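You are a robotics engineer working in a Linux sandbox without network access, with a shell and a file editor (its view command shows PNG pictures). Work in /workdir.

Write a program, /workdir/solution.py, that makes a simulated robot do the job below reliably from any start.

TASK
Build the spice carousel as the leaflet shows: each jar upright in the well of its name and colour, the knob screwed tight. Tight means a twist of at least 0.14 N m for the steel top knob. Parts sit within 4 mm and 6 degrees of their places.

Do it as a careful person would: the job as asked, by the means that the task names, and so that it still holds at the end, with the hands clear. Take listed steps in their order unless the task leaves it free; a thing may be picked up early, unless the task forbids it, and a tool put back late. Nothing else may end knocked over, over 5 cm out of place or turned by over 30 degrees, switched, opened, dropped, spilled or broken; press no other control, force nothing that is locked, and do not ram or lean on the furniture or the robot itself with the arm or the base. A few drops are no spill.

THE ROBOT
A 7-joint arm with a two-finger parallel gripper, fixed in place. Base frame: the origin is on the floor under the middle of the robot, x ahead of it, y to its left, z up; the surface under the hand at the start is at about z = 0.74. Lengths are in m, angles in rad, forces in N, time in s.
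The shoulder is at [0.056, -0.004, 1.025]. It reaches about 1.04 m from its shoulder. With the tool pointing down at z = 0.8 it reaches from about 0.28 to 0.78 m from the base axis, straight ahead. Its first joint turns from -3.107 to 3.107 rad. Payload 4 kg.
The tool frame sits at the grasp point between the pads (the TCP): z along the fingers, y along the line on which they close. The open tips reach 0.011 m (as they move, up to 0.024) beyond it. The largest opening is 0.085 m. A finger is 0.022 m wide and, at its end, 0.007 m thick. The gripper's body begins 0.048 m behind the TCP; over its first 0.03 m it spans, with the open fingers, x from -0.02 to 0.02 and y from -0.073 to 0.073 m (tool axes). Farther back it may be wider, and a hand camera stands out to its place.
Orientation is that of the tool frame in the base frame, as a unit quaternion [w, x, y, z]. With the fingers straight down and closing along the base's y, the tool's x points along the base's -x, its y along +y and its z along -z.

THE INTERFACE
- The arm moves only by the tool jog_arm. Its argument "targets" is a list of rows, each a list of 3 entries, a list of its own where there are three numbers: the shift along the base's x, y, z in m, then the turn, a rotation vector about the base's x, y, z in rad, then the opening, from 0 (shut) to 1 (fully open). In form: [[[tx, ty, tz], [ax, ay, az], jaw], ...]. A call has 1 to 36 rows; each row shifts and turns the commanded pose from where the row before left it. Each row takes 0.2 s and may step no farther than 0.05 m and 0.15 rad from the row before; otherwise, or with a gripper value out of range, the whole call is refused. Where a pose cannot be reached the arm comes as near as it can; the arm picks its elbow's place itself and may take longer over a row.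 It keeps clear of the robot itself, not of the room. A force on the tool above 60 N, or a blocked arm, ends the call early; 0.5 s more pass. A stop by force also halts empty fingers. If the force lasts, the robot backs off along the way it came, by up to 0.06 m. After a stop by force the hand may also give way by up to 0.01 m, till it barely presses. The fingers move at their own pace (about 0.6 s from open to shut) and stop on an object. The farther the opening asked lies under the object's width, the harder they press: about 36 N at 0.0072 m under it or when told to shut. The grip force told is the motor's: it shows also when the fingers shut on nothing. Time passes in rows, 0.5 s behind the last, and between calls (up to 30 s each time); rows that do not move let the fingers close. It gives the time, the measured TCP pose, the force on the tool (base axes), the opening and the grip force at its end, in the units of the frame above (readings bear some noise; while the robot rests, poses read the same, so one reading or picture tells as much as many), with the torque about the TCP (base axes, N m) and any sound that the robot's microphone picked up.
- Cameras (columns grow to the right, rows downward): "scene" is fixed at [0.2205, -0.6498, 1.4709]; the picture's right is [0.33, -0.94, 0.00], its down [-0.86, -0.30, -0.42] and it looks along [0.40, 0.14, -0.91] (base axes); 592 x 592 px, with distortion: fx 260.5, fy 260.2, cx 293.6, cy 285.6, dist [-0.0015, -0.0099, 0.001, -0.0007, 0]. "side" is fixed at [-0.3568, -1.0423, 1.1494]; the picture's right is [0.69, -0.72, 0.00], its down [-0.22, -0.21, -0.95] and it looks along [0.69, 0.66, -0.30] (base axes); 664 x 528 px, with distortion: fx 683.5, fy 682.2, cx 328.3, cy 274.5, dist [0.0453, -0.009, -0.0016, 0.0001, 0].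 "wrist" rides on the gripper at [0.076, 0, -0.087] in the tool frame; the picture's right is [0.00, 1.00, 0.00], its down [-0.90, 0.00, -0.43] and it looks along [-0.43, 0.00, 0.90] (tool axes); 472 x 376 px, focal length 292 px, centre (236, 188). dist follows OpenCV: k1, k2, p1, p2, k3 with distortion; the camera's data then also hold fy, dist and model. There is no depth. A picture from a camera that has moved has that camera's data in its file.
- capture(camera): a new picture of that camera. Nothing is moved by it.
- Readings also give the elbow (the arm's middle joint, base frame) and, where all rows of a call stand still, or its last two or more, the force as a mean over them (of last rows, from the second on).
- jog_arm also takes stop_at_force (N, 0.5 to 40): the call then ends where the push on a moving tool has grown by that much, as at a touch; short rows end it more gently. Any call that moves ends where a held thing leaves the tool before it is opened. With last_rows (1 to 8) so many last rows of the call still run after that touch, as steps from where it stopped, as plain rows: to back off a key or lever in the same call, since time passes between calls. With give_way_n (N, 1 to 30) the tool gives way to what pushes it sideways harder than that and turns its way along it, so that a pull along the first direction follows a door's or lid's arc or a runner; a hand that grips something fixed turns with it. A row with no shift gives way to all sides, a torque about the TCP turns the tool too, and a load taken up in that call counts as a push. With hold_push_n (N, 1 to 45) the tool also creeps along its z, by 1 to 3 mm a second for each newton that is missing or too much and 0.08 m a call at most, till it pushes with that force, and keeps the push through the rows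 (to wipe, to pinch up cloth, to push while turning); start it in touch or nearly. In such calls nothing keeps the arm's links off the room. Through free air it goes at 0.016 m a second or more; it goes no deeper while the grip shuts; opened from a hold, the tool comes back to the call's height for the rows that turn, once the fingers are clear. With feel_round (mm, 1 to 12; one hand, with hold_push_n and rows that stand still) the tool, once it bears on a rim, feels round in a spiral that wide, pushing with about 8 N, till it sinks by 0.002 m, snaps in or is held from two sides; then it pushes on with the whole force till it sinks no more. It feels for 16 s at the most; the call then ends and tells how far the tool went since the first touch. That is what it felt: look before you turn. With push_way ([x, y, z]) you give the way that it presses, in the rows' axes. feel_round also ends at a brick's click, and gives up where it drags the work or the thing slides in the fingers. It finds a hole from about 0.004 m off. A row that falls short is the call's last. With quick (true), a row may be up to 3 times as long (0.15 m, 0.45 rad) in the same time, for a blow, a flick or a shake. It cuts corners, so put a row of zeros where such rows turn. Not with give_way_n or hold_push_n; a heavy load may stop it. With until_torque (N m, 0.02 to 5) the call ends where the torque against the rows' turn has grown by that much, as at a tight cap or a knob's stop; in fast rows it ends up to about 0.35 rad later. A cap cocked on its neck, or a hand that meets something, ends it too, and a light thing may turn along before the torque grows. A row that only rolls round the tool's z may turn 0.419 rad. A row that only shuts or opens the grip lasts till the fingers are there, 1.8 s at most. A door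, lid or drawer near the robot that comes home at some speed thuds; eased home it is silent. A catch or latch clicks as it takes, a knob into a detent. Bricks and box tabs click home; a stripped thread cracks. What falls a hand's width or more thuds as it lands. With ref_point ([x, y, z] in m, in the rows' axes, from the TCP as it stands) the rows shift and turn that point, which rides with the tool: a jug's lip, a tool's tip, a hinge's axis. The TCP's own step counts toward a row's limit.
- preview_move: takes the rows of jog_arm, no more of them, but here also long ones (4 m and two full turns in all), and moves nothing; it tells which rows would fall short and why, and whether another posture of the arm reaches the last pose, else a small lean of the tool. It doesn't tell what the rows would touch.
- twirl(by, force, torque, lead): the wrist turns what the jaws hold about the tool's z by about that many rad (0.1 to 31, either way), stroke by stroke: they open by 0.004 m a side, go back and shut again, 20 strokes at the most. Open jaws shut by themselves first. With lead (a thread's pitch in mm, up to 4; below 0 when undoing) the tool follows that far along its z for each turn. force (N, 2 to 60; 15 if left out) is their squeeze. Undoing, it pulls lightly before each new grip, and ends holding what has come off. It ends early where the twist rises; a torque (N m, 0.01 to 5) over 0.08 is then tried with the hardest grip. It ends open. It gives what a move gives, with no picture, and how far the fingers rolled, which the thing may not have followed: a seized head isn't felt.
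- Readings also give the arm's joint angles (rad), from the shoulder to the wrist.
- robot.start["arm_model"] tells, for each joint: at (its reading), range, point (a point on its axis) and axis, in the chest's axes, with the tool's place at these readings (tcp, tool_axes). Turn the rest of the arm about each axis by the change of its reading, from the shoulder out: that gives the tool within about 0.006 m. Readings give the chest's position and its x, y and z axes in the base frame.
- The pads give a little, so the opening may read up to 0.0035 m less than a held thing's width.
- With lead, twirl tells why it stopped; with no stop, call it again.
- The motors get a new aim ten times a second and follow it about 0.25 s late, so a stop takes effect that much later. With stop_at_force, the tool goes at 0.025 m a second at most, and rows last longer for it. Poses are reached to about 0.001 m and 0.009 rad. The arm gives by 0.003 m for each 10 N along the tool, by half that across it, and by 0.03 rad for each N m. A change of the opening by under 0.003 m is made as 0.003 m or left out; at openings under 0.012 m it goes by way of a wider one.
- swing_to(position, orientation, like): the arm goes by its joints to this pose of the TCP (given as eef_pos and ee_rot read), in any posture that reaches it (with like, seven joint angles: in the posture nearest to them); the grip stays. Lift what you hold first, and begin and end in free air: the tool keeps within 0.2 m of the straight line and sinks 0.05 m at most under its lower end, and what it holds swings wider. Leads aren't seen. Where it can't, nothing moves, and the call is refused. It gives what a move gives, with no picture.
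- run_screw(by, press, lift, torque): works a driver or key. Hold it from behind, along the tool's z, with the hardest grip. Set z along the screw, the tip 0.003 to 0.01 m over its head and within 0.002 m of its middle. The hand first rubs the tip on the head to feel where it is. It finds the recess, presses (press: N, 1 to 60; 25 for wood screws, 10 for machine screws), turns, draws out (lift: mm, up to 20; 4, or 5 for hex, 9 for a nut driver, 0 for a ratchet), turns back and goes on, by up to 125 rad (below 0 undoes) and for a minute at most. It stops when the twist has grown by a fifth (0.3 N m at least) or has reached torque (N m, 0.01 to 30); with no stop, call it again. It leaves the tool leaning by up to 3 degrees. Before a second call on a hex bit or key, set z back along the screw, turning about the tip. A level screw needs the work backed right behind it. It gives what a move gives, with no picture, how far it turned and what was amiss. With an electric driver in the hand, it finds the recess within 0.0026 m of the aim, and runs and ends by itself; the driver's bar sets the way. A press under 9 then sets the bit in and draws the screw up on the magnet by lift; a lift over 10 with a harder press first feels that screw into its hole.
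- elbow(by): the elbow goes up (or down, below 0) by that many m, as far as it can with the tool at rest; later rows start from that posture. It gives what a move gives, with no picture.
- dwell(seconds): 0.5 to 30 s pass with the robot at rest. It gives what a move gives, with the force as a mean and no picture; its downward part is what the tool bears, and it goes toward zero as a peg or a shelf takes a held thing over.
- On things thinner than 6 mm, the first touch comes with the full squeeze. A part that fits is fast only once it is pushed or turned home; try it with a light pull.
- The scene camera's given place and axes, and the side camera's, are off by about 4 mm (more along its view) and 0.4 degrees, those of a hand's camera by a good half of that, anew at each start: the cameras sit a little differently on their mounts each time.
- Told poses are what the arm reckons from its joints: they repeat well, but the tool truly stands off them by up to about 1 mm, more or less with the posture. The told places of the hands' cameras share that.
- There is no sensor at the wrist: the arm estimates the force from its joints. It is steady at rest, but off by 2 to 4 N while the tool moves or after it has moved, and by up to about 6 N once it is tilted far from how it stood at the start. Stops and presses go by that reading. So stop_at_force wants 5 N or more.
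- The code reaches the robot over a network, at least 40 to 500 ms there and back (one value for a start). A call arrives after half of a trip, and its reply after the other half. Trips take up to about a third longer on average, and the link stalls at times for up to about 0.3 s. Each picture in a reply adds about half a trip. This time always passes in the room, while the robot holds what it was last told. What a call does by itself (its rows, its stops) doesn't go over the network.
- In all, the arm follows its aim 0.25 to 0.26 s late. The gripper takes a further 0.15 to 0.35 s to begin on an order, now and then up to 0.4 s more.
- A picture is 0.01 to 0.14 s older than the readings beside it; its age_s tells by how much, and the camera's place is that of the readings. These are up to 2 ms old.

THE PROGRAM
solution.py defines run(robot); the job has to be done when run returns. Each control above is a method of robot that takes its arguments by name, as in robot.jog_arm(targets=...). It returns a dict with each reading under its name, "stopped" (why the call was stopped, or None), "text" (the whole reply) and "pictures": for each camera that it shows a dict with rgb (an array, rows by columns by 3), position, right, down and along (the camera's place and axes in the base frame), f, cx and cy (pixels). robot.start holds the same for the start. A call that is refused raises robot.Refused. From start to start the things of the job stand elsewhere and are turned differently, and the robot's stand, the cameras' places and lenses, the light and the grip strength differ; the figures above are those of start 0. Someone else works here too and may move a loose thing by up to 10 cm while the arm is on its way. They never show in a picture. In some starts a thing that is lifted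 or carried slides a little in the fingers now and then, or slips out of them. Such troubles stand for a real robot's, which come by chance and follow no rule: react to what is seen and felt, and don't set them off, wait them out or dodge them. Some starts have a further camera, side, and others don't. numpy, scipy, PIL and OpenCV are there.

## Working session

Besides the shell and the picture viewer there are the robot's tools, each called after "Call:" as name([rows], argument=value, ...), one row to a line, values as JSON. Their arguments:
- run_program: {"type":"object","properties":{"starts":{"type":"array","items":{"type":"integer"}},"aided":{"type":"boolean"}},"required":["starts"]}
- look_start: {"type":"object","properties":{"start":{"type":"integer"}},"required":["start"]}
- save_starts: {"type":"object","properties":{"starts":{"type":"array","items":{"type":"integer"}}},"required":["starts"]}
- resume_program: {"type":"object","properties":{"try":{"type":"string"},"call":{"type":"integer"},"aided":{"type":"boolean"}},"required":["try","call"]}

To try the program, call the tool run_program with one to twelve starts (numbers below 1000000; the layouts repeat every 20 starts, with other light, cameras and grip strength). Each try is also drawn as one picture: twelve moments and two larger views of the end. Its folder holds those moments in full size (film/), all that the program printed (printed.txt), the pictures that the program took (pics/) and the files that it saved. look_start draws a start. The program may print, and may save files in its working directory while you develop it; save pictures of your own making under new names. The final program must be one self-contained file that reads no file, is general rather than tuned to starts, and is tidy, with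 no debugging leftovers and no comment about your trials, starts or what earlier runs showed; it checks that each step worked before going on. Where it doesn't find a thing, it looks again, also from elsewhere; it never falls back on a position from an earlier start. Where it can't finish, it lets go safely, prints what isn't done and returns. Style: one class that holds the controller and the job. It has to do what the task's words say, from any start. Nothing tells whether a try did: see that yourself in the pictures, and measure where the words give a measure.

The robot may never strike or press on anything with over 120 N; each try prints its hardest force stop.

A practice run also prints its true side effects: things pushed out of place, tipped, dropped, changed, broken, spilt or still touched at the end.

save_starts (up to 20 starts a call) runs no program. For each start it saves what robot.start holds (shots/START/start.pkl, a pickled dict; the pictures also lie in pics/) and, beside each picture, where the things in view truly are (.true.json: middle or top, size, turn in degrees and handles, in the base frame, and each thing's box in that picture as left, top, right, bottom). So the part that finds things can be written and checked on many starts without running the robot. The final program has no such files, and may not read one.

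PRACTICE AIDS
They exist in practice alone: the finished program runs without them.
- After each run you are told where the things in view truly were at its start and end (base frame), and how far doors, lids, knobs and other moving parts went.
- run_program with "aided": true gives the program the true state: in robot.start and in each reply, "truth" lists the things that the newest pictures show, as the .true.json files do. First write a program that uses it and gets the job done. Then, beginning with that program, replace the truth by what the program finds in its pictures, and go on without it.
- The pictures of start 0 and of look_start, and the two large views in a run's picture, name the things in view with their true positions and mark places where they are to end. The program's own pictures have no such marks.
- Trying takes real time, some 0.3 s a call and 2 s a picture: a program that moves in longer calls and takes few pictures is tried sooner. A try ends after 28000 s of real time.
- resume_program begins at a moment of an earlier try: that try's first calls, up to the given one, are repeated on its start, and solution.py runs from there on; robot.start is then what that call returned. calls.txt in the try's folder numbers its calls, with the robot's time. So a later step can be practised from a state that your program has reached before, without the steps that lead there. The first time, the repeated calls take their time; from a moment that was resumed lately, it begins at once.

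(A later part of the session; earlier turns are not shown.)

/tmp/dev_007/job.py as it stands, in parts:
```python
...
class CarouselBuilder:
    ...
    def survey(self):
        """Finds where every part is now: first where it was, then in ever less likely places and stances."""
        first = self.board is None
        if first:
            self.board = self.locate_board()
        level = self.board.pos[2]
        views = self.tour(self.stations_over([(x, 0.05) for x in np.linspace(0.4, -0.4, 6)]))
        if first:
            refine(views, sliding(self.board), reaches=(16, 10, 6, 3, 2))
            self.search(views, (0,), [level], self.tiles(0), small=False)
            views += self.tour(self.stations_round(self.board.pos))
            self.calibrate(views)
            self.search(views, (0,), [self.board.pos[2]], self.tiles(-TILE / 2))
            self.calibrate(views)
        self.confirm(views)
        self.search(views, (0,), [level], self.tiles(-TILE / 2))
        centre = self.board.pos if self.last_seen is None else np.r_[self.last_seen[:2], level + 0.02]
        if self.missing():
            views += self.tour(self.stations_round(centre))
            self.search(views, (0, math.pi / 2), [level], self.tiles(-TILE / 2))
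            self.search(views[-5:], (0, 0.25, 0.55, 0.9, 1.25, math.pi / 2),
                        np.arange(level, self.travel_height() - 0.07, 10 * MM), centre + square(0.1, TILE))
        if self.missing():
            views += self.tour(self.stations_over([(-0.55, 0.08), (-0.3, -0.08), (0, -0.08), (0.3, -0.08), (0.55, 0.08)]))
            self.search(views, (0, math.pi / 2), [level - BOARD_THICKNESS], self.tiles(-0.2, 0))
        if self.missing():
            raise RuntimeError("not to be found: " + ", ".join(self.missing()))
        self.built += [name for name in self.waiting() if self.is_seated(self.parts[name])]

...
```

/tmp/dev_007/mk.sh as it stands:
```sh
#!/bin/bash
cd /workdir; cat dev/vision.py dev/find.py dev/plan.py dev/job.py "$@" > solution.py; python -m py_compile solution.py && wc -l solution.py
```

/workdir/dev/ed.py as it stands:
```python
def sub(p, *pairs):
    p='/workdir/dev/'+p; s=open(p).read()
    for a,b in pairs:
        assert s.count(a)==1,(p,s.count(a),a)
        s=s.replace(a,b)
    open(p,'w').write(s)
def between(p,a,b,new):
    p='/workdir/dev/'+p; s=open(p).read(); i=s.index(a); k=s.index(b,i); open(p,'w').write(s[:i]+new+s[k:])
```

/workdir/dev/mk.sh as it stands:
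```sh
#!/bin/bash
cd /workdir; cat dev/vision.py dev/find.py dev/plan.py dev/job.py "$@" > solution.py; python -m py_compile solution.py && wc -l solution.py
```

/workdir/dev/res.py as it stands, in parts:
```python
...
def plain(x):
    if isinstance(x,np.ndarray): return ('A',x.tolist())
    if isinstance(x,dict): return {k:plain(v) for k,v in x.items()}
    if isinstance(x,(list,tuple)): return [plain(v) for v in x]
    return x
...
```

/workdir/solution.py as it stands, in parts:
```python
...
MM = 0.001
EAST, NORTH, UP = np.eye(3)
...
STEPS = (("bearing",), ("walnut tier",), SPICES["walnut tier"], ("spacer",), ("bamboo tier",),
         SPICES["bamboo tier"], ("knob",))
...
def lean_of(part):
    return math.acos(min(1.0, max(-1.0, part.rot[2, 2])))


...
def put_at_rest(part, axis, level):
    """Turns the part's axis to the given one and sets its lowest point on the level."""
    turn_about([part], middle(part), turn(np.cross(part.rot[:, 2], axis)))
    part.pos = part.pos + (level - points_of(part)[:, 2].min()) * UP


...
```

```bash
cd /workdir; cat dev/plan.py; sed -n 1,250p dev/job.py
```

```text
# ---------------------------------------------------------------- the arm and its ways

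def downward(facing, tilt=0.0):
    """The tool pointing down with its camera on the side that it faces, then tilted toward that side."""
    c, s = math.cos(facing), math.sin(facing)
    return np.array([[c, s, 0], [s, -c, 0], [0, 0, -1.0]]) @ turn(tilt * NORTH)


def posture(pos, rot):
    """The joint angles for a tool pose, with the elbow up and the wrist bent down."""
    wrist = pos - HAND_LENGTH * rot[:, 2] - SHOULDER
    span = np.linalg.norm(wrist)
    bend = math.acos(np.clip((span ** 2 - UPPER_ARM ** 2 - FOREARM ** 2) / (2 * UPPER_ARM * FOREARM), -1, 1))
    lift = math.acos(wrist[2] / span) - math.atan2(FOREARM * math.sin(bend), UPPER_ARM + FOREARM * math.cos(bend))
    hand = (turn(bearing_of(wrist) * UP) @ turn((lift + bend) * NORTH)).T @ rot
    return np.array([bearing_of(wrist), lift, 0.0, bend, -bearing_of(hand[:, 2]),
                     math.acos(np.clip(hand[2, 2], -1, 1)), math.atan2(hand[2, 1], hand[2, 0])])


def reachable(pos, rot, reserve=0.0):
    """Whether the arm takes this pose with every joint off its limits and the wrist never straight."""
    low, high = np.array([0.3, -2.1, 0.2, -2.85]), np.array([2.45, 2.1, 2.0, 2.85])
    joints = posture(pos, rot)[3:]
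    return bool(((joints > low + reserve) & (joints < high - reserve)).all())


def in_range(pos, rot):
    """Whether the wrist is neither too near the shoulder nor too far from it for this pose."""
    return 0.2 < posture(pos, rot)[3] < 2.5


def strain(pos, rot):
    """How far from comfortable the arm is in this pose."""
    _, _, _, elbow, forearm, wrist, roll = posture(pos, rot)
    if abs(forearm) > 2.1:
        forearm, roll = wrap(forearm + math.pi), wrap(roll + math.pi)
    return 0.04 * roll ** 2 + 0.1 * forearm ** 2 + 2 * max(0, 0.6 - wrist) + 2 * max(0, 0.6 - elbow, elbow - 2.3)


def blend(start, goal, shares):
    """Orientations on the way from one tool pose to another that don't wind up the last joint."""
    ends = []
    for pos, rot in (start, goal):
        slant = pointing(-rot[:, 2])
        swing = posture(pos, rot)[0]
        facing = swing + wrap(bearing_of((slant.T @ rot)[:, 0]) - swing)
        ends.append(np.r_[facing, turn_between(np.eye(3), downward(facing).T @ rot)])
    mixes = [ends[0] + share * (ends[1] - ends[0]) for share in shares]
    return [downward(mix[0]) @ turn(mix[1:]) for mix in mixes]


def crossing(start, goal):
    """Poses on the straight line from one tool pose to another."""
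    winding = np.abs(posture(*goal) - posture(*start))[4:].max()
    shares = np.linspace(0, 1, 2 + int(max(np.linalg.norm(goal[0] - start[0]) / 0.08, winding / 0.24)))[1:]
    return list(zip(start[0] + shares[:, None] * (goal[0] - start[0]), blend(start, goal, shares)))


def thinned(poses, count):
    return [poses[k] for k in np.linspace(0, len(poses) - 1, min(count, len(poses))).round().astype(int)]


def cells(board, points):
    """Where the points lie on a relief, as rows and columns."""
    index = np.round(((points - board.pos) @ board.rot[:, :2] + RELIEF_HALF) / RELIEF_CELL).astype(np.intp)
    index = np.clip(index, 0, np.round(2 * RELIEF_HALF / RELIEF_CELL).astype(np.intp))
    return index[..., 1], index[..., 0]


def relief(board, parts, margin):
    """A map of how high things stand, each widened by the margin; the leaflet leans back behind the board."""
    x, y = np.meshgrid(*(np.arange(-half, half + RELIEF_CELL / 2, RELIEF_CELL) for half in RELIEF_HALF))
    ground = board.pos[2] - BOARD_THICKNESS * ((np.abs(x) > BOARD.half[0]) | (np.abs(y) > BOARD.half[1]))
    ground += np.clip((-y - BOARD.half[1] - LEAFLET_GAP) * LEAFLET_SLOPE, 0, LEAFLET_HEIGHT)
    columns = []
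    for part in parts:
        centres, radii = part.shape.slices[:, :3] @ part.rot.T + part.pos, part.shape.slices[:, 3]
        columns += zip(centres[:, 2] + radii * math.sin(lean_of(part)), *cells(board, centres), radii)
    tops = np.zeros(x.shape, np.float32)
    for top, row, column, radius in sorted(columns):
        cv2.circle(tops, (int(column), int(row)), round((radius + margin) / RELIEF_CELL), float(top), -1)
    return np.maximum(ground, tops)


def headroom(heights, board, points):
    return (points[:, 2] - heights[cells(board, points)]).min()


def route(board, heights, start, goal):
    """Level points from start to goal that keep, where they can, over the bare board."""
    step = 12 * MM
    x, y = np.meshgrid(*(np.arange(-half - 0.1, half + 0.1, step) for half in BOARD.half))
    nodes = np.c_[x.ravel(), y.ravel()] @ board.rot[:, :2].T + board.pos
    first, second = cKDTree(nodes).query_pairs(2.3 * step, output_type="ndarray").T
    probes = np.linspace(nodes[first], nodes[second], 7)
    tolls = (1 + 150 * np.clip(heights[cells(board, probes)] - board.pos[2], 0, 0.1) + 8 * (inset(board, probes) < 0.02)
             + 20 * (np.linalg.norm((probes - SHOULDER)[..., :2], axis=2) > 0.67))
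    costs = np.linalg.norm(nodes[first] - nodes[second], axis=1) * (tolls[1:] + tolls[:-1]).mean(0)
    graph = coo_matrix((costs, (first, second)), shape=(len(nodes),) * 2)
    source, node = (np.linalg.norm((nodes - end)[:, :2], axis=1).argmin() for end in (goal, start))
    _, toward_goal = dijkstra(graph, directed=False, indices=source, return_predecessors=True)
    points = [start[:2]]
    while node != source and toward_goal[node] != source:
        node = toward_goal[node]
        points.append(nodes[node, :2])
    points = np.array(points + [goal[:2]])
    points[1:-1] = (points[:-2] + 2 * points[1:-1] + points[2:]) / 4
    lengths = np.r_[0, np.cumsum(np.linalg.norm(np.diff(points, axis=0), axis=1))]
    marks = np.linspace(0, lengths[-1], 3 + int(lengths[-1] / step))
    return np.c_[np.interp(marks, lengths, points[:, 0]), np.interp(marks, lengths, points[:, 1]), 0 * marks]


def grasp_pose(part, facing, tilt):
    """The tool pose that holds the part, with facing and tilt taken in the part's own axes."""
    grip = part.shape.grip
    rot = part.rot @ downward(facing, tilt)
    return part.pos + grip.height * part.rot[:, 2] - rot @ [grip.aside, 0, tip_reach(grip.width) - grip.depth], rot


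def backed_off(pos, rot):
    return pos - BACK_OFF * rot[:, 2], rot


def raised(pos, rot, height):
    return np.array([pos[0], pos[1], max(pos[2], height)]), rot


# ---------------------------------------------------------------- the job

class CarouselBuilder:
    """Drives the robot through the leaflet's steps. A step that fails raises RuntimeError and is done anew."""

    def __init__(self, robot):
        self.robot = robot
        self.mount = np.zeros(6)
        self.board = None
        self.parts = {}
        self.built = ["base"]
        self.held = None
        self.last_seen = None
        self.alarms = []
        self.tight = False
        self.note(robot.start)
        self.opening = FULL_OPENING

    # ------------------------------------------------------------ moving

    def note(self, reply):
        """Takes in the readings of a reply; a held part rides with the tool."""
        self.pos, self.gap = np.array(reply["eef_pos"], float), reply["finger_gap"]
        self.rot = Rotation.from_quat(np.roll(reply["ee_rot"], -1)).as_matrix()
        self.joints, self.stopped = np.array(reply["joint angles"], float), reply.get("stopped") or ""
        if self.held:
            part = self.held.part
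            part.pos, part.rot = self.pos + self.rot @ self.held.offset, self.rot @ self.held.axes
            if "left the tool" in self.stopped or self.gap < part.shape.grip.width - 6 * MM:
                self.held, self.last_seen = None, middle(self.parts.pop(part.name))
                self.opening = part.shape.grip.width + PLAY
                raise RuntimeError(f"the {part.name} slipped out of the fingers")

    def follow(self, poses, pace=FREE_PACE, guarded=False):
        """Moves the tool through the poses. A guarded move may end at a touch; any other has to arrive."""
        rows, (pos, rot) = [], (self.pos, self.rot)
        for next_pos, next_rot in poses:
            shift, spin = next_pos - pos, turn_between(rot, next_rot)
            count = int(max(np.linalg.norm(shift) / pace, np.linalg.norm(spin) / (0.08 if self.held else 0.14))) + 1
            rows += [[(shift / count).tolist(), (spin / count).tolist(), self.opening / FULL_OPENING]] * count
            pos, rot = next_pos, next_rot
        guard = {"stop_at_force": TOUCH_FORCE} if guarded else {}
        for first in range(0, len(rows), 36):
            self.note(self.robot.jog_arm(targets=rows[first:first + 36], **guard))
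            if self.stopped:
                break
        arrived = np.linalg.norm(pos - self.pos) < 8 * MM and np.linalg.norm(turn_between(self.rot, rot)) < 0.05
        if not guarded and (self.stopped or not arrived):
            raise RuntimeError(f"the hand didn't get to {pos.round(3)}: {self.stopped or 'it fell short'}")

    def set_opening(self, opening):
        self.opening = min(opening, FULL_OPENING)
        self.note(self.robot.jog_arm(targets=[[[0, 0, 0], [0, 0, 0], self.opening / FULL_OPENING]] * 3))

    def travel_height(self):
        """A height of the TCP at which the empty hand passes over everything on the board."""
        tops = [points_of(part)[:, 2].max() for part in self.parts.values()]
        return max(tops + [TABLE_TOP + BOARD_THICKNESS + BASE.height]) + (80 if self.missing() else 45) * MM

    def travel(self, pos, rot):
        """Takes the hand up, across and down to a pose, straightening the arm first if its joints have drifted."""
        start = raised(self.pos, self.rot, self.travel_height())
        if start[0][2] > self.pos[2] + 5 * MM:
            self.follow([start])
        if not reachable(*start) or np.abs(self.joints - posture(*start)).max() > 0.6:
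            self.straighten_arm()
            start = self.pos, self.rot
        self.follow([*crossing(start, raised(pos, rot, self.travel_height())), (pos, rot)])

    def can_follow(self, poses):
        """Whether the arm, by its own reckoning, gets through these poses from where it is."""
        poses = [(self.pos, self.rot), *poses]
        rows = [[(b[0] - a[0]).tolist(), turn_between(a[1], b[1]).tolist(), 1.0] for a, b in zip(poses, poses[1:])]
        return "would fall short" not in self.robot.preview_move(targets=rows)["text"]

    def straighten_arm(self):
        """Swings the arm into its plain posture, high up and near the robot."""
        facing = bearing_of(self.pos - SHOULDER)
        pos, rot = SHOULDER + 0.42 * heading(facing) + 0.02 * UP, downward(facing)
        self.note(self.robot.swing_to(position=pos.tolist(), like=posture(pos, rot).tolist(),
                                      orientation=np.roll(Rotation.from_matrix(rot).as_quat(), 1).tolist()))

    # ------------------------------------------------------------ looking

    def look(self):
        picture = self.robot.capture(camera="wrist")["pictures"]["wrist"]
        view = make_view(picture, (self.pos, self.rot, self.gap))
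        aim(view, self.mount)
        hide_fingers(view)
        return view

    def tour(self, stations):
        """Pictures from those of the poses that the hand can take."""
        self.opening, views = FULL_OPENING, []
        heights = relief(self.board, self.parts.values(), 10 * MM)
        for pos, rot in stations:
            if reachable(pos, rot, 0.05) and self.hand_room(heights, pos, rot, FULL_OPENING) > 15 * MM:
                self.travel(pos, rot)
                views.append(self.look())
        return views

    def stations_over(self, places):
        """Poses from which the camera looks straight down on these places, given in the board's axes."""
        rot = downward(bearing_of(-self.board.rot[:, 1]), CAMERA_SLANT)
        return [(self.board.pos + self.board.rot @ [x, y, 0.36] - rot @ CAMERA, rot) for x, y in places]

    def stations_round(self, target):
        """Poses from which the camera looks at the target from several sides."""
        stations = []
        for side, tilt in ((-1.9, 0), (-1.1, 0.8), (0, 0), (1.1, 0.8), (1.9, 0)):
            rot = downward(bearing_of(target - SHOULDER) + side, tilt)
            sight = rot @ [0.15 - math.sin(CAMERA_SLANT), 0, math.cos(CAMERA_SLANT)]
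            eye_height = self.travel_height() + (rot @ CAMERA)[2]
            stations.append((target + sight * (eye_height - target[2]) / sight[2] - rot @ CAMERA, rot))
        return stations

    def tiles(self, least_inset, most_inset=1.0):
        """The middles of the search tiles that lie so far inside the board's edge."""
        spots = square(0.7, TILE) @ self.board.rot.T + self.board.pos
        depths = inset(self.board, spots)
        return spots[(depths > least_inset) & (depths <= most_inset)]

    def locate_board(self):
        """Finds the board with the fixed camera and, if that fails, with the hand's camera as well."""
        views = [make_view(self.robot.capture(camera="scene")["pictures"]["scene"])]
        aim(views[0], np.zeros(6))
        for facing in (0.0, -0.7, -1.4, 0.7, 1.4, None):
            board, contrast = find_board(views, TABLE_TOP + BOARD_THICKNESS)
            if contrast > 0.05:
                return board
            if facing is not None:
                self.travel(SHOULDER + 0.5 * heading(facing) + 0.2 * UP, downward(facing, CAMERA_SLANT))
                views.append(self.look())
        raise RuntimeError("the board is nowhere to be seen")

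    def overview(self):
        """Pictures of the whole board from above, with one from over the carousel."""
        places = [(x, 0.05) for x in np.linspace(0.4, -0.4, 6)]
        if "base" in self.parts:
            x, y, _ = (self.parts["base"].pos - self.board.pos) @ self.board.rot
            places.append((x, y + 0.03))
        return self.tour(self.stations_over(sorted(places, reverse=True)))

    def first_overview(self):
        """Finds the board and what stands on it, and calibrates the hand's camera on the way."""
        self.board = self.locate_board()
        views = self.overview()
        refine(views, sliding(self.board), reaches=(16, 10, 6, 3, 2))
        self.search(views, (0,), self.tiles(0), small=False)
        views += self.tour(self.stations_round(self.board.pos))
        self.calibrate(views)
        self.search(views, (0,), self.tiles(-TILE / 2))
        self.calibrate(views)
        return views

    def survey(self):
        """Finds where every part is now: first where it was, then in ever less likely places and stances."""
        views = self.overview() if self.mount.any() else self.first_overview()
        self.confirm(views)
        self.search(views, (0,), self.tiles(-TILE / 2))
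        if self.missing():
            centre = self.board.pos if self.last_seen is None else self.last_seen
            ground = relief(self.board, self.parts.values(), 10 * MM)[cells(self.board, centre)]
            views += self.tour(self.stations_round(np.r_[centre[:2], min(ground, self.board.pos[2] + 0.1) + 0.02]))
            nearby = [spot for spot in self.tiles(-TILE) if flat_distance(spot, centre) < 0.15]
            self.search(views, (0, 0.12, 0.28, 0.55, 0.9, 1.25, math.pi / 2), nearby)
            self.search(views, (0, math.pi / 2), self.tiles(-TILE / 2))
        if self.missing():
            beside = [(-0.55, 0.08), (-0.3, -0.08), (0, -0.08), (0.3, -0.08), (0.55, 0.08)]
            views += self.tour(self.stations_over(beside))
            self.search(views, (0, math.pi / 2), self.tiles(-0.2, 0))
        if self.missing():
            raise RuntimeError("not to be found: " + ", ".join(self.missing()))
        self.built += [name for name in self.waiting() if self.is_seated(self.parts[name])]

    def missing(self):
        return [name for name in SHAPES if name not in self.parts]

    def others(self, name):
        return [part for part in self.parts.values() if part.name != name]

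    def calibrate(self, views):
        """Fits the camera's mount and the board's height together with the places of the parts that stand on it."""
        parts = [part for part in self.parts.values() if lean_of(part) < 0.1 and part.pos[2] < self.board.pos[2] + 8 * MM]
        for part in parts:
            put_at_rest(part, UP, self.board.pos[2])
        if parts:
            ways = [way for part in parts for way in sliding(part)] + [freedom(parts, UP, spread=2 * MM)]
            self.board.pos = self.board.pos + refine(views, ways, parts, self.mount, (6, 5, 4, 3, 2, 1.5, 1.5))[-7] * UP

    def settle(self, part, views):
        """Fits a loose part in all ways, taking it as at rest where it nearly stands or lies on a flat top."""
        others = self.others(part.name)
        refine(views, sliding(part) + tipping(part, 5 * MM, 0.15), others, reaches=(6, 4, 3, 2, 1.5, 1.5))
        level, lean = self.board.pos[2] - BOARD_THICKNESS * (inset(self.board, middle(part)) < 0), lean_of(part)
        if abs(points_of(part)[:, 2].min() - level) < 3 * MM and (lean < 0.05 or abs(lean - math.pi / 2) < 0.06):
            put_at_rest(part, UP if lean < 0.05 else unit(part.rot[:, 2] * [1, 1, 0]), level)
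            refine(views, sliding(part), others, reaches=(2, 1.5, 1.5))
        return evidence(part, views, others)

    def is_there(self, part, views):
        """Whether the pictures show the part about where it was; it counts as tipped or lifted only if that is plain."""
        others, freed = self.others(part.name), copy_of(part)
        refine(views, sliding(part, 2 * MM), others, reaches=(3, 2, 1.5))
        share = evidence(part, views, others)
        if self.settle(freed, views) > max(share + 0.1, FOUND) and np.linalg.norm(middle(freed) - middle(part)) < 0.015:
            part.pos, part.rot = freed.pos, freed.rot
            return True
        return share > STILL_THERE

    def confirm(self, views):
        """Keeps the parts that the pictures show at their known places, and forgets the others."""
        if "base" in self.parts and not self.fit_carousel(views):
            self.refind_carousel(views)
        exposed = self.built[self.built.index(self.top_plate()) + 1:]
        for name in list(self.parts):
            if name in exposed or name not in self.built:
                there = self.is_there(self.parts[name], views)
                if name in exposed and not (there and self.is_seated(self.parts[name])):
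                    self.built.remove(name)
                if not there:
                    del self.parts[name]

    def refind_carousel(self, views):
        """Looks all over the board for the carousel, with what is on it, by its top plate."""
        stack, plate = [self.parts[name] for name in self.built], self.parts[self.top_plate()]
        outline = make_part("", BASE if plate.shape is BASE else BARE_TIER, [0, 0, plate.pos[2]])
        guesses = [(outline, square(TILE / 2, 3 * MM) + spot * [1, 1, 0]) for spot in self.tiles(-0.1)]
        for guess in candidates(guesses, views, [unexplained(view, ()) for view in views], 5):
            refine(views, sliding(guess), reaches=(4, 3, 2))
            shift = guess.pos - plate.pos
            for part in stack:
                part.pos = part.pos + shift * [1, 1, 0]
            if plate.shape.wells:
                spin_to_wells(self.borne_by(plate.name), views, stack)
            if self.fit_carousel(views, FOUND):
                return
        raise RuntimeError("the carousel is not to be found")

    def search(self, views, leans, spots, small=True):
        """Looks for the missing parts, resting round the spots at any of these leans."""
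        for outlines in ((BASE, BARE_TIER), (JAR, SPACER, BEARING, KNOB) * small):
            found = []
            for outline in outlines:
                names = [name for name in self.missing() if (BARE_TIER if name in SPICES else SHAPES[name]) is outline]
                if names:
                    clues = [unexplained(view, self.parts.values()) for view in views]
                    heights = relief(self.board, self.parts.values(), -2 * MM)
```

```bash
cd /workdir; sed -n 251,640p dev/job.py
```

```text
                    guesses = [*resting_guesses(outline, leans, spots, self.board, heights)]
                    if "base" in self.parts:
                        up_the_post = np.arange(10, 160, 2)[:, None] * MM * UP
                        guesses.append((make_part("", outline, self.parts["base"].pos), up_the_post))
                    count = len(names) + (3 if outline.radius > 0.05 else 12) * (1 + (len(leans) > 1))
                    for guess in candidates(guesses, views, clues, count):
                        found += self.readings_of(guess, names, views)
            self.adopt([part for share, part in sorted(found, key=lambda item: -item[0]) if share > FOUND], views)

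    def readings_of(self, guess, names, views):
        """The missing parts that a candidate may be, each fitted and with its support."""
        share = self.settle(guess, views)
        if guess.shape is not BARE_TIER:
            return [(share, guess)]
        tiers = [make_part("", SHAPES[name], guess.pos, guess.rot) for name in names if share > IN_PLACE]
        for tier in tiers:
            spin_to_wells([tier], views, self.parts.values())
        return [(self.settle(tier, views), tier) for tier in tiers]

    def adopt(self, found, views):
        """Takes the found parts, best first, as the missing ones; jars and wells are told apart by colour."""
        taken = []
        for part in found:
            wanted = sum(SHAPES[name] is part.shape for name in self.missing())
            rivals = [*self.parts.values(), *taken]
            if (wanted > sum(one.shape is part.shape for one in taken)
                    and all(max(overlap(part, one), overlap(one, part)) < 0.08 for one in rivals)):
                taken.append(part)
        for index, part in enumerate(taken):
            part.name = f"found {index}"
        everything = [*self.parts.values(), *taken]
        jars, spices = [part for part in taken if part.shape is JAR], [n for n in self.missing() if n in COLOURS]
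        if jars:
            name_jars(jars, spices, views, self.board, everything)
        for part in taken:
            if part.shape is not JAR:
                part.name = next(name for name, shape in SHAPES.items() if shape is part.shape)
            if part.name in SPICES:
                part.wells = name_wells(part, SPICES[part.name], views, self.board, everything)
            self.parts[part.name] = part

    def refit(self, part, view):
        """Fits a resting part's place to one picture, and tells whether the part is there."""
        others = self.others(part.name)
        refine([view], sliding(part, 5 * MM), others, reaches=(7, 5, 3, 2, 1.5))
        return support(part, [view], others)[0] > FOUND

    def is_gone(self, part, view):
        """Whether the picture has the part's place in plain view and doesn't show the part there."""
        trial, others = copy_of(part), self.others(part.name)
        refine([view], sliding(trial, 1.5 * MM), others, reaches=(2.5, 1.5))
        share, count = support(trial, [view], others)
        return count > 30 and share < IN_PLACE

    def inspect(self):
        """A picture, once it is seen from it how the held part sits and that nothing else has been moved."""
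        view = self.look()
        if self.held:
            self.refit_held(view)
        for name, part in self.parts.items():
            loose = name not in self.built and not (self.held and part is self.held.part)
            if (loose or name == self.top_plate()) and self.alarms.count(name) < 2 and self.is_gone(part, view):
                self.alarms.append(name)
                self.last_seen = middle(part)
                raise RuntimeError(f"the {name} has been moved")
        return view

    # ------------------------------------------------------------ the carousel

    def waiting(self):
        """The parts of the leaflet's first step that isn't complete."""
        return next((todo for todo in ([name for name in step if name not in self.built] for step in STEPS) if todo), [])

    def top_plate(self):
        return [name for name in self.built if name == "base" or name in SPICES][-1]

    def borne_by(self, tier):
        return [self.parts[name] for name in (tier, *SPICES[tier]) if name in self.built]

    def seat_of(self, name):
        """The part as it is to sit on the carousel."""
        for tier_name, spices in SPICES.items():
            if name in spices:
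                tier = self.parts[tier_name]
                return make_part(name, JAR, tier.pos + tier.rot @ tier.wells[name], tier.rot)
        yaw = 0.0
        if name in SPICES:
            yaw = bearing_of(self.board.rot[:, 1]) - bearing_of(self.parts[name].wells[SPICES[name][0]])
        return make_part(name, SHAPES[name], self.parts["base"].pos + SEATS[name] * UP, turn(yaw * UP))

    def is_seated(self, part):
        in_place = np.linalg.norm(middle(part) - middle(self.seat_of(part.name))) < 4 * MM and lean_of(part) < 0.1
        return in_place and (self.tight or part.name != "knob")

    def fit_carousel(self, views, least=IN_PLACE):
        """Fits the carousel's place and the turn of its tiers, and tells whether it is where it stood."""
        stack = [self.parts[name] for name in self.built]
        for part in stack[1:]:
            seat = self.seat_of(part.name)
            part.pos, part.rot = seat.pos, turn(bearing_of(part.rot[:, 0]) * UP) if part.shape.wells else seat.rot
        ways, plate = [freedom(stack, EAST), freedom(stack, NORTH)], self.parts[self.top_plate()]
        if plate.shape.wells:
            group = self.borne_by(plate.name)
            ways += [freedom(group, spin=UP, spread=0.1)] + [freedom(group, spin=e, spread=0.01) for e in (EAST, NORTH)]
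        refine(views, ways, self.parts.values(), reaches=(7, 5, 3, 2, 1.5))
        return support(plate, views, self.parts.values())[0] > least

    # ------------------------------------------------------------ planning

    def hand_room(self, heights, pos, rot, gap):
        return headroom(heights, self.board, hand_points(gap) @ rot.T + pos)

    def holds(self, part, tilt, reliefs, awkward):
        """The facings from which the hand can come to the part and leave it, each with a cost."""
        gap, height, costs = part.shape.grip.width + PLAY, self.travel_height(), {}
        for step in range(36):
            pose = grasp_pose(part, step * math.pi / 18, tilt)
            back = backed_off(*pose)
            poses = pose, back, raised(*back, height)
            if pose[1][2, 2] < -0.3 and all(in_range(*one) if awkward else reachable(*one, 0.12) for one in poses):
                hands = (*pose, gap), (*back, gap), (*back, FULL_OPENING)
                rooms = [min(self.hand_room(heights, *hand) for hand in hands) for heights in reliefs]
                if rooms[0] > -1.5 * MM:
                    costs[step] = sum(room < 0 for room in rooms) + strain(*pose)
        return costs

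    def plan(self, part, goal, awkward=False):
        """The best grip for taking the part to the goal: facing, tilt and how far it is spun on the way.

        An awkward plan may leave the arm's plain postures; the arm is then asked whether it can follow.
        """
        reliefs = [relief(self.board, self.others(part.name), margin * MM) for margin in (2, 5, 9)]
        to_be_twirled, options = part.name == "knob" and goal.pos[2] > self.board.pos[2] + MM, []
        for tilt in (0,) if to_be_twirled else part.shape.grip.tilts:
            takes = self.holds(part, tilt, reliefs, awkward)
            leaves = self.holds(goal, tilt, reliefs, awkward) if takes else {}
            twist = turn_between(part.rot, goal.rot)[2]
            pairs = sorted((takes[a] + leaves[b] + abs(tilt) + 0.1 * abs(wrap(twist + (b - a) * math.pi / 18)), a, b)
                           for a in takes for b in leaves if a == b or not part.shape.wells)
            options += [(cost + rank * awkward, a, b, tilt) for a in takes
                        for rank, (cost, _, b) in enumerate(pair for pair in pairs if pair[1] == a)]
        way, height = self.way(part, goal), self.travel_height()
        for _, a, b, tilt in sorted(options)[:60]:
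            start, end = grasp_pose(part, a * math.pi / 18, tilt), grasp_pose(goal, b * math.pi / 18, tilt)
            path = self.carry_path(part, start, end, way, reliefs[2])
            if awkward:
                approach = thinned(crossing((self.pos, self.rot), raised(*backed_off(*start), height)), 14)
                feasible = self.can_follow([*approach, backed_off(*start), start, *thinned(path, 16), end,
                                            backed_off(*end), raised(*backed_off(*end), height)])
            else:
                feasible = all(reachable(*pose, 0.05) for pose in path)
            if feasible:
                return Record(facing=a * math.pi / 18, tilt=tilt, spin=turn((b - a) * math.pi / 18 * UP))
        return None

    def way(self, part, goal):
        heights = [relief(self.board, self.others(part.name), part.shape.radius + room * MM) for room in (10, 45)]
        return route(self.board, 0.9 * heights[0] + 0.1 * heights[1], middle(part), middle(goal))

    def carry_path(self, part, start, end, way, heights):
        """Tool poses that take a part along the way: low over the bare board, and up well before anything high."""
        centre, load = (middle(part) - start[0]) @ start[1], (points_of(part) - start[0]) @ start[1]
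        rots = blend(start, end, np.clip(np.linspace(0, 1.3, len(way)), 0, 1))
        places = np.array([spot - rot @ centre * [1, 1, 0] for spot, rot in zip(way, rots)])
        for_load, for_hand = (np.array([-headroom(heights, self.board, body @ rot.T + pos)
                                        for pos, rot in zip(places, rots)])
                              for body in (load, hand_points(part.shape.grip.width)))
        for_load[[0, -1]] = np.maximum(for_load[[0, -1]], [start[0][2], end[0][2]])
        needs = np.maximum(for_load, for_hand)
        poses, height = [], needs[0]
        for index in range(len(way) - 1):
            ahead = 20 if for_load[index:index + 3].max() > height + 3 * MM else 3
            if needs[index:index + ahead].max() > height + 3 * MM:
                height = needs[index:index + ahead].max()
            height = min(height, needs[index:].max())
            poses += [(places[k] + (height + CARRY_GAP) * UP, rots[k]) for k in (index, index + 1)
                      if k > index or not poses or abs(poses[-1][0][2] - height - CARRY_GAP) > 2 * MM]
        return poses

    def free_spots(self, part):
        """Places on the board, near the part, with room round them and a way from there to the part's seat."""
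        heights = relief(self.board, self.others(part.name), part.shape.radius + 35 * MM)
        spots = [spot for spot in self.tiles(part.shape.radius + 15 * MM)
                 if heights[cells(self.board, spot)] < spot[2] + MM]
        upright, seat = pointing(part.rot[:, 2]).T @ part.rot, self.seat_of(part.name)
        spots = (spot for spot in sorted(spots, key=lambda spot: flat_distance(spot, middle(part)))
                 if self.plan(make_part(part.name, part.shape, spot, upright), seat))
        return list(itertools.islice(spots, 5))

    # ------------------------------------------------------------ handling

    def pick(self, part, plan):
        """Goes to the part, checks twice on the way that it is still there, and grips it."""
        width = part.shape.grip.width
        self.opening = FULL_OPENING
        self.travel(*raised(*backed_off(*grasp_pose(part, plan.facing, plan.tilt)), self.travel_height()))
        for _ in range(2):
            if not self.refit(part, self.inspect()):
                self.last_seen = middle(part)
                raise RuntimeError(f"the {part.name} isn't where it was")
            pos, rot = grasp_pose(part, plan.facing, plan.tilt)
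            self.follow([backed_off(pos, rot)])
        self.set_opening(width + PLAY)
        self.follow([(pos - 8 * MM * rot[:, 2], rot)], GUARDED_PACE, guarded=True)
        if not self.stopped:
            self.follow([(pos, rot)], TOUCH_PACE, guarded=True)
        if np.linalg.norm(self.pos - pos) > 5 * MM:
            raise RuntimeError(f"the fingers met something on their way to the {part.name}")
        self.set_opening(width - PLAY)
        if not -4.5 * MM < self.gap - width < 2.5 * MM:
            self.set_opening(width + PLAY)
            raise RuntimeError(f"the fingers didn't close on the {part.name}")
        self.held = Record(part=part, offset=(part.pos - self.pos) @ self.rot * [1, 0, 1], axes=self.rot.T @ part.rot,
                           origin=(self.pos, self.rot))

    def refit_held(self, view):
        """Sees whether the part has slid or swung in the fingers, and goes by where it is now."""
        part, (x, y, z) = self.held.part, self.rot.T
        tall, trials = part.shape.height > 20 * MM, []
        for drop in np.arange(8) * 3 * MM:
            for swing in (0, -0.08, 0.08, -0.16, 0.16) if tall else (0,):
                trial = copy_of(part)
                trial.shape = LIDDED_JAR if part.shape is JAR else part.shape
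                turn_about([trial], self.pos + 12 * MM * z, turn(swing * y))
                trial.pos = trial.pos - drop * (UP - y * y[2])
                refine([view], [freedom([trial], x, spread=MM), freedom([trial], z, spread=MM),
                                freedom([trial], spin=y, spread=0.03 if tall else 0.002)], reaches=(4, 3, 2, 1.5))
                shift = np.linalg.norm(points_of(trial) - points_of(part), axis=1).max()
                trials.append((support(trial, [view])[0] - min(0.15, 30 * shift), shift, trial))
        merit, shift, best = max(trials, key=lambda item: item[0])
        if shift > 2.5 * MM and merit > IN_PLACE:
            part.pos, part.rot = best.pos, best.rot
            self.held.offset, self.held.axes = (part.pos - self.pos) @ self.rot, self.rot.T @ part.rot

    def tool_for(self, goal, spin):
        """The tool pose that puts the held part at the goal."""
        rot = goal.rot @ spin @ self.held.axes.T
        return goal.pos - rot @ self.held.offset, rot

    def carry(self, goal, spin):
        """Lifts the held part and brings it over the goal, with a look after lifting and one from the way's top."""
        part = self.held.part
        self.follow([(self.pos + CARRY_GAP * UP, self.rot)], 10 * MM)
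        for to_the_top in (True, False):
            self.inspect()
            lowered = make_part(part.name, part.shape, part.pos - CARRY_GAP * UP, part.rot)
            path = self.carry_path(lowered, (self.pos - CARRY_GAP * UP, self.rot), self.tool_for(goal, spin),
                                   self.way(part, goal), relief(self.board, self.others(part.name), 9 * MM))
            top = np.argmax([pos[2] for pos, _ in path])
            self.follow(path[:top + 1] if to_the_top else path, CARRY_PACE)

    def lower(self, pos, rot, entry=0.0):
        """Sinks onto the pose till the held part bears, most gently where it enters its seat; tells how far short."""
        self.follow([raised(pos, rot, self.pos[2])], GUARDED_PACE)
        for _ in range(2):
            heights = [self.pos[2] - pos[2]]
            while heights[-1] > -9 * MM:
                gently = heights[-1] < 10 * MM or entry - 18 * MM < heights[-1] < entry + 10 * MM
                heights.append(heights[-1] - (TOUCH_PACE if gently else GUARDED_PACE))
            self.follow([(pos + height * UP, rot) for height in heights[1:]], guarded=True)
            short = self.pos[2] - pos[2]
            if not self.stopped and short < heights[-1] + 1.2 * MM:
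                raise RuntimeError(f"the {self.held.part.name} found nothing to rest on")
            if short < 1.5 * MM:
                break
        return short

    def release(self):
        """Opens the fingers and takes the hand back and up."""
        opening = self.held.part.shape.grip.width + PLAY if self.held else self.opening
        self.held = None
        self.set_opening(opening)
        back = backed_off(self.pos, self.rot)
        self.follow([back], 10 * MM)
        self.opening = FULL_OPENING
        self.follow([raised(*back, self.travel_height())])

    def seat(self, name, spin):
        """Lowers the held part into its well or down the post, trying round the aim if it catches."""
        hover = self.pos[2]
        for nudge in [np.zeros(3)] * 2 + [2 * MM * heading(k * math.pi / 2) for k in range(4)]:
            view = self.inspect()
            in_view = support(self.parts[self.top_plate()], [view], self.parts.values())[1] > 100
            if in_view and name not in SPICES and not self.fit_carousel([view]):
                raise RuntimeError("the carousel isn't where it stood")
            seat = self.seat_of(name)
            seat.pos = seat.pos + nudge + THREAD_LENGTH * UP * (name == "knob")
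            entry = WELL_DEPTH if name in COLOURS else self.parts["base"].pos[2] + BASE.height - seat.pos[2]
            if self.lower(*self.tool_for(seat, spin), entry) < (2.5 if name == "knob" else 3.5) * MM:
                return
            self.follow([raised(self.pos, self.rot, hover)], 10 * MM)
        raise RuntimeError(f"the {name} won't go home")

    def tighten(self):
        """Screws the knob down till it resists with the full twist."""
        self.held = None
        for _ in range(6):
            self.note(self.robot.twirl(by=31, force=20, torque=KNOB_TORQUE, lead=THREAD_PITCH_MM))
            self.opening, self.tight = self.gap, "torque asked" in self.stopped
            if self.tight:
                return
        raise RuntimeError("the knob doesn't come tight")

    def set_aside(self, part):
        """Sets a part that can't go to its place from where it is upright on a free spot."""
        self.straighten_arm()
        spots = self.free_spots(part)
        for awkward in (False, True):
            for spot in spots:
                for loose in (part, flipped(part)) if part.shape is SPACER and lean_of(part) > 0.9 else (part,):
                    goal = make_part(part.name, part.shape, spot, pointing(loose.rot[:, 2]).T @ loose.rot)
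                    plan = self.plan(loose, goal, awkward)
                    if plan:
                        self.parts[part.name] = loose
                        self.pick(loose, plan)
                        self.carry(goal, plan.spin)
                        self.inspect()
                        self.lower(*self.tool_for(goal, plan.spin))
                        self.last_seen = spot
                        return self.release()
        raise RuntimeError(f"the hand can't get at the {part.name}")

    def install(self, name):
        """Takes one part to its place on the carousel and checks that it sits there."""
        part, seat = self.parts[name], self.seat_of(name)
        plan = lean_of(part) < 0.5 and self.plan(part, seat)
        if not plan:
            self.set_aside(part)
            return self.survey()
        on_its_thread = name == "knob" and np.linalg.norm(part.pos - seat.pos) < THREAD_LENGTH
        self.pick(part, plan)
        if not on_its_thread:
            self.carry(seat, plan.spin)
            self.seat(name, plan.spin)
        if name == "knob":
            self.tighten()
        self.release()
        view = self.look()
        self.built.append(name)
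        if not (self.fit_carousel([view]) and self.refit(part, view) and self.is_seated(part)):
            self.last_seen = middle(self.parts[self.built.pop()])
            raise RuntimeError(f"the {name} isn't seen in its place")

    def let_go(self):
        """Puts a held part back where it was taken, and takes the hand clear."""
        try:
            if self.held:
                pos, rot = self.held.origin
                height = self.travel_height() + self.pos[2] - points_of(self.held.part)[:, 2].min() - 25 * MM
                self.follow([raised(self.pos, self.rot, height)], CARRY_PACE)
                self.travel(*raised(pos, rot, height))
                self.lower(pos, rot)
        except (RuntimeError, self.robot.Refused) as trouble:
            print("Setback:", trouble)
        try:
            self.release()
        except (RuntimeError, self.robot.Refused) as trouble:
            print("Setback:", trouble)

    def build(self):
        """Works through the steps; after a setback it lets go, looks afresh and goes on."""
        fruitless = 0
        while fruitless < 6:
            done = len(self.built)
            try:
                self.survey()
                if not self.waiting():
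                    print("The carousel is built and the knob is tight.")
                    return
                while self.waiting():
                    post = self.parts["base"].pos
                    self.install(min(self.waiting(), key=lambda name: flat_distance(self.parts[name].pos, post)))
            except (RuntimeError, self.robot.Refused) as trouble:
                print("Setback:", trouble)
                self.let_go()
            fruitless = 0 if len(self.built) > done else fruitless + 1
        print("Not done:", ", ".join(name for step in STEPS for name in step if name not in self.built))


def run(robot):
    CarouselBuilder(robot).build()
```

```bash
cd /workdir; dev/mk.sh; awk 'length>120{print FILENAME": "FNR": "length}' dev/vision.py dev/find.py dev/plan.py dev/job.py; cat dev/dbg.py; cat dev/inj.py
```

```text
1384 solution.py
dev/job.py: 186: 122
dev/job.py: 204: 121
dev/job.py: 322: 121


# ======== development logging (not part of the final program)
import pickle as _pk, time as _tm, traceback as _tb
_f = open('out.txt', 'w'); _LOG = []; _T = {}; _J = [None]; _now = [0.0]
def print(*a): _f.write('%6.1f ' % _now[0] + ' '.join(map(str, a)) + '\n'); _f.flush()
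np.set_printoptions(suppress=True, precision=4, linewidth=200)
_TN = {'base': 'carousel base', 'bearing': 'steel bearing', 'spacer': 'black spacer', 'knob': 'steel top knob', **{n: n + ' jar' for n in COLOURS}}
def _err(p):
    t = _T.get(_TN.get(p.name, p.name))
    if not t: return ''
    return 'err%s tilt %s/%.0f' % (((middle(p) - t['centre']) * 1000).round(1), t['tilt'], math.degrees(lean_of(p))) + (' yaw %s' % t['yaw'] if p.shape.wells else '')
class _R:
    def __init__(s, r): s._r = r; s.Refused = r.Refused; s.start = r.start; s.n = {}; s.calls = 0
    def __getattr__(s, k):
        def f(**kw):
            r = getattr(s._r, k)(**kw); j = _J[0]; s.calls += 1
            _now[0] = r.get('time', _now[0])
            if k == 'capture':
                cam = kw['camera']; s.n[cam] = s.n.get(cam, 0) + 1
                for t in r.get('truth', []):
                    o = _T.get(t['name'])
                    if o and np.linalg.norm(np.array(o['centre']) - t['centre']) > 0.004 and t['name'] != _TN.get(j._cur, j._cur): print('  TRUTH moved', t['name'], o['centre'], o['yaw'], '->', t['centre'], t['yaw'], t['tilt'])
                    _T[t['name']] = t
                _LOG.append(dict(cam=cam, k=s.n[cam], time=_now[0], where=[x.name for x in _tb.extract_stack()[-5:-1]], hand=(j.pos, j.rot, j.gap), joints=j.joints, elbow=getattr(j, 'elbow', None), mount=j.mount.copy(), call=s.calls, built=list(j.built), held=j.held and j.held.part.name,
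                                 board=j.board and (j.board.pos, j.board.rot), parts={n: (p.pos, p.rot, getattr(p, 'wells', None)) for n, p in j.parts.items()}, truth=dict(_T)))
                _pk.dump(_LOG, open('log.pkl', 'wb'))
            elif k == 'preview_move': print('    preview', r['text'][:150])
            elif k != 'jog_arm' or r.get('stopped') or r.get('heard'):
                print('   ', k, r.get('eef_pos'), 'F', r.get('wrist_force'), 'gap', r.get('finger_gap'), (r.get('stopped') or '')[:60], r.get('heard') or '', r.get('fingers rolled') or '')
            return r
        return f
def _wrap(name, show):
    g = getattr(CarouselBuilder, name)
    def f(s, *a, **k):
        t = _tm.process_time(); r = g(s, *a, **k); m = show(s, r, *a, **k)
        if m == getattr(s, '_said', None): m = None
        s._said = m or getattr(s, '_said', None)
        if m: print(' ', name, m, '(%.1fs)' % (_tm.process_time() - t))
        return r
    setattr(CarouselBuilder, name, f)
def _sup(s, p, v): return '%.2f/%d' % support(p, v, s.others(p.name)) if len(v) < 2 else '%.2f' % evidence(p, v, s.others(p.name))
_wrap('refit', lambda s, r, p, v, *a: f'{p.name} {r} {_sup(s, p, [v])} {_err(p)}')
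_wrap('fit_carousel', lambda s, r, v, *a: f'{r} {_sup(s, s.parts[s.top_plate()], v)} {_err(s.parts[s.top_plate()])}')
_wrap('refit_held', lambda s, r, v: f'{_sup(s, s.held.part, [v])} off {(s.held.offset * 1000).round(1)} {_err(s.held.part)}')
_wrap('lower', lambda s, r, *a: 'short %.1f' % (r * 1000))
_wrap('pick', lambda s, r, *a: f'gap {s.gap} q {s.joints.round(2)} nominal {posture(s.pos, s.rot).round(2)}')
_wrap('carry', lambda s, r, *a: f'q {s.joints.round(2)} nominal {posture(s.pos, s.rot).round(2)}')
_wrap('can_follow', lambda s, r, p: str(r))
_wrap('plan', lambda s, r, p, *a, **k: f'{p.name} {p.pos.round(3)} {a[1:]} ' + (str(r and (round(r.facing, 2), r.tilt, round(bearing_of(r.spin[:, 0]), 2)))))
_wrap('calibrate', lambda s, r, v: f'{(s.mount * 1000).round(1)} level {s.board.pos[2]:.4f}')
_wrap('confirm', lambda s, r, v: f'missing {s.missing()} built {len(s.built)} ' + ' '.join(n[:4] + _sup(s, p, v) for n, p in s.parts.items()))
_wrap('search', lambda s, r, v, leans, *a, **k: s._was != s.missing() and (setattr(s, '_was', s.missing()) or f'{len(leans)} missing {s.missing()}') or (s.missing() and f'{len(leans)} still {s.missing()}'))
_wrap('survey', lambda s, r: '; '.join(f'{n} {p.pos.round(3)} {_err(p)}' for n, p in s.parts.items() if lean_of(p) > 0.05 or (_T and np.linalg.norm(middle(p) - _T.get(_TN.get(n, n), dict(centre=middle(p)))['centre']) > 0.0022)) or 'ok')
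_inst = CarouselBuilder.install
def _install(s, name):
    s._cur = name; print('INSTALL', name); return _inst(s, name)
CarouselBuilder.install = _install; CarouselBuilder._cur = ''; CarouselBuilder._was = None
def run(robot):
    j = _J[0] = CarouselBuilder(_R(robot))
    print('wall', _tm.strftime('%H:%M:%S'))
    try: j.build(); print('wall', _tm.strftime('%H:%M:%S'), 'cpu %.0f' % _tm.process_time())
    except Exception: print(_tb.format_exc()); raise


# ======== development only: the program lets go of parts in mid-carry to practise its recovery
import random as _rnd
_PLAN = {}
_follow = CarouselBuilder.follow
def _drop(s):
    print('  INJECT drop', s.held.part.name, 'at', s.held.part.pos.round(3), 'post', s.parts['base'].pos.round(3))
    w = s.held.part.shape.grip.width
    s.robot.jog_arm(targets=[[[0, 0, 0], [0, 0, 0], (w + 0.006) / FULL_OPENING]] * 3)
    s.note(s.robot.jog_arm(targets=[[[0, 0, 0], [0, 0, 0], s.opening / FULL_OPENING]] * 3))
def _f2(s, poses, pace=FREE_PACE, guarded=False):
    fr = _sys._getframe(1)
    if s.held and fr.f_code.co_name == 'carry' and 'to_the_top' in fr.f_locals and s.held.part.name in _PLAN and fr.f_back.f_back.f_code.co_name == 'install':
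        leg, share = _PLAN[s.held.part.name]
        if leg == fr.f_locals['to_the_top']:
            del _PLAN[s.held.part.name]
            n = len(poses) if leg else max(1, round(share * len(poses)))
            part = list(poses[:n])
            if leg and n > 1: part[-1] = (part[-2][0] + share * (part[-1][0] - part[-2][0]), part[-1][1])
            _follow(s, part, pace); _drop(s); print('  INJECT still held'); poses = poses[n - 1:]
    return _follow(s, poses, pace, guarded)
import sys as _sys
CarouselBuilder.follow = _f2
_run = run
def run(robot):
    r = _rnd.Random(int(np.asarray(robot.start['pictures']['wrist']['rgb']).sum()))
    pool = ['bearing', 'walnut tier', r.choice(SPICES['walnut tier']), 'spacer', 'bamboo tier', *r.sample(SPICES['bamboo tier'], 2), 'knob']
    for n in r.sample(pool, 4): _PLAN[n] = (False, round(r.uniform(0.1, 0.95), 2))
    print('INJECTIONS', _PLAN); _run(robot)
```

```bash
cd /workdir/dev; python3 - <<'EOF'
from ed import *
sub('job.py',
('''        parts = [part for part in self.parts.values() if lean_of(part) < 0.1 and part.pos[2] < self.board.pos[2] + 8 * MM]
        for part in parts:
            put_at_rest(part, UP, self.board.pos[2])
''','''        level = self.board.pos[2]
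        parts = [part for part in self.parts.values() if lean_of(part) < 0.1 and part.pos[2] < level + 8 * MM]
        for part in parts:
            put_at_rest(part, UP, level)
'''),
('''"""Whether the pictures show the part about where it was; it counts as tipped or lifted only if that is plain."""''',
 '''"""Whether the pictures show the part about where it was; it counts as tipped only if that is plain."""'''),
('''        return next((todo for todo in ([name for name in step if name not in self.built] for step in STEPS) if todo), [])
''','''        remains = ([name for name in step if name not in self.built] for step in STEPS)
        return next(filter(None, remains), [])
'''))
EOF
cd ..; dev/mk.sh; awk 'length>120{print FILENAME": "FNR": "length}' solution.py; tail -5 solution.py
```

```text
1386 solution.py
        print("Not done:", ", ".join(name for step in STEPS for name in step if name not in self.built))


def run(robot):
    CarouselBuilder(robot).build()
```

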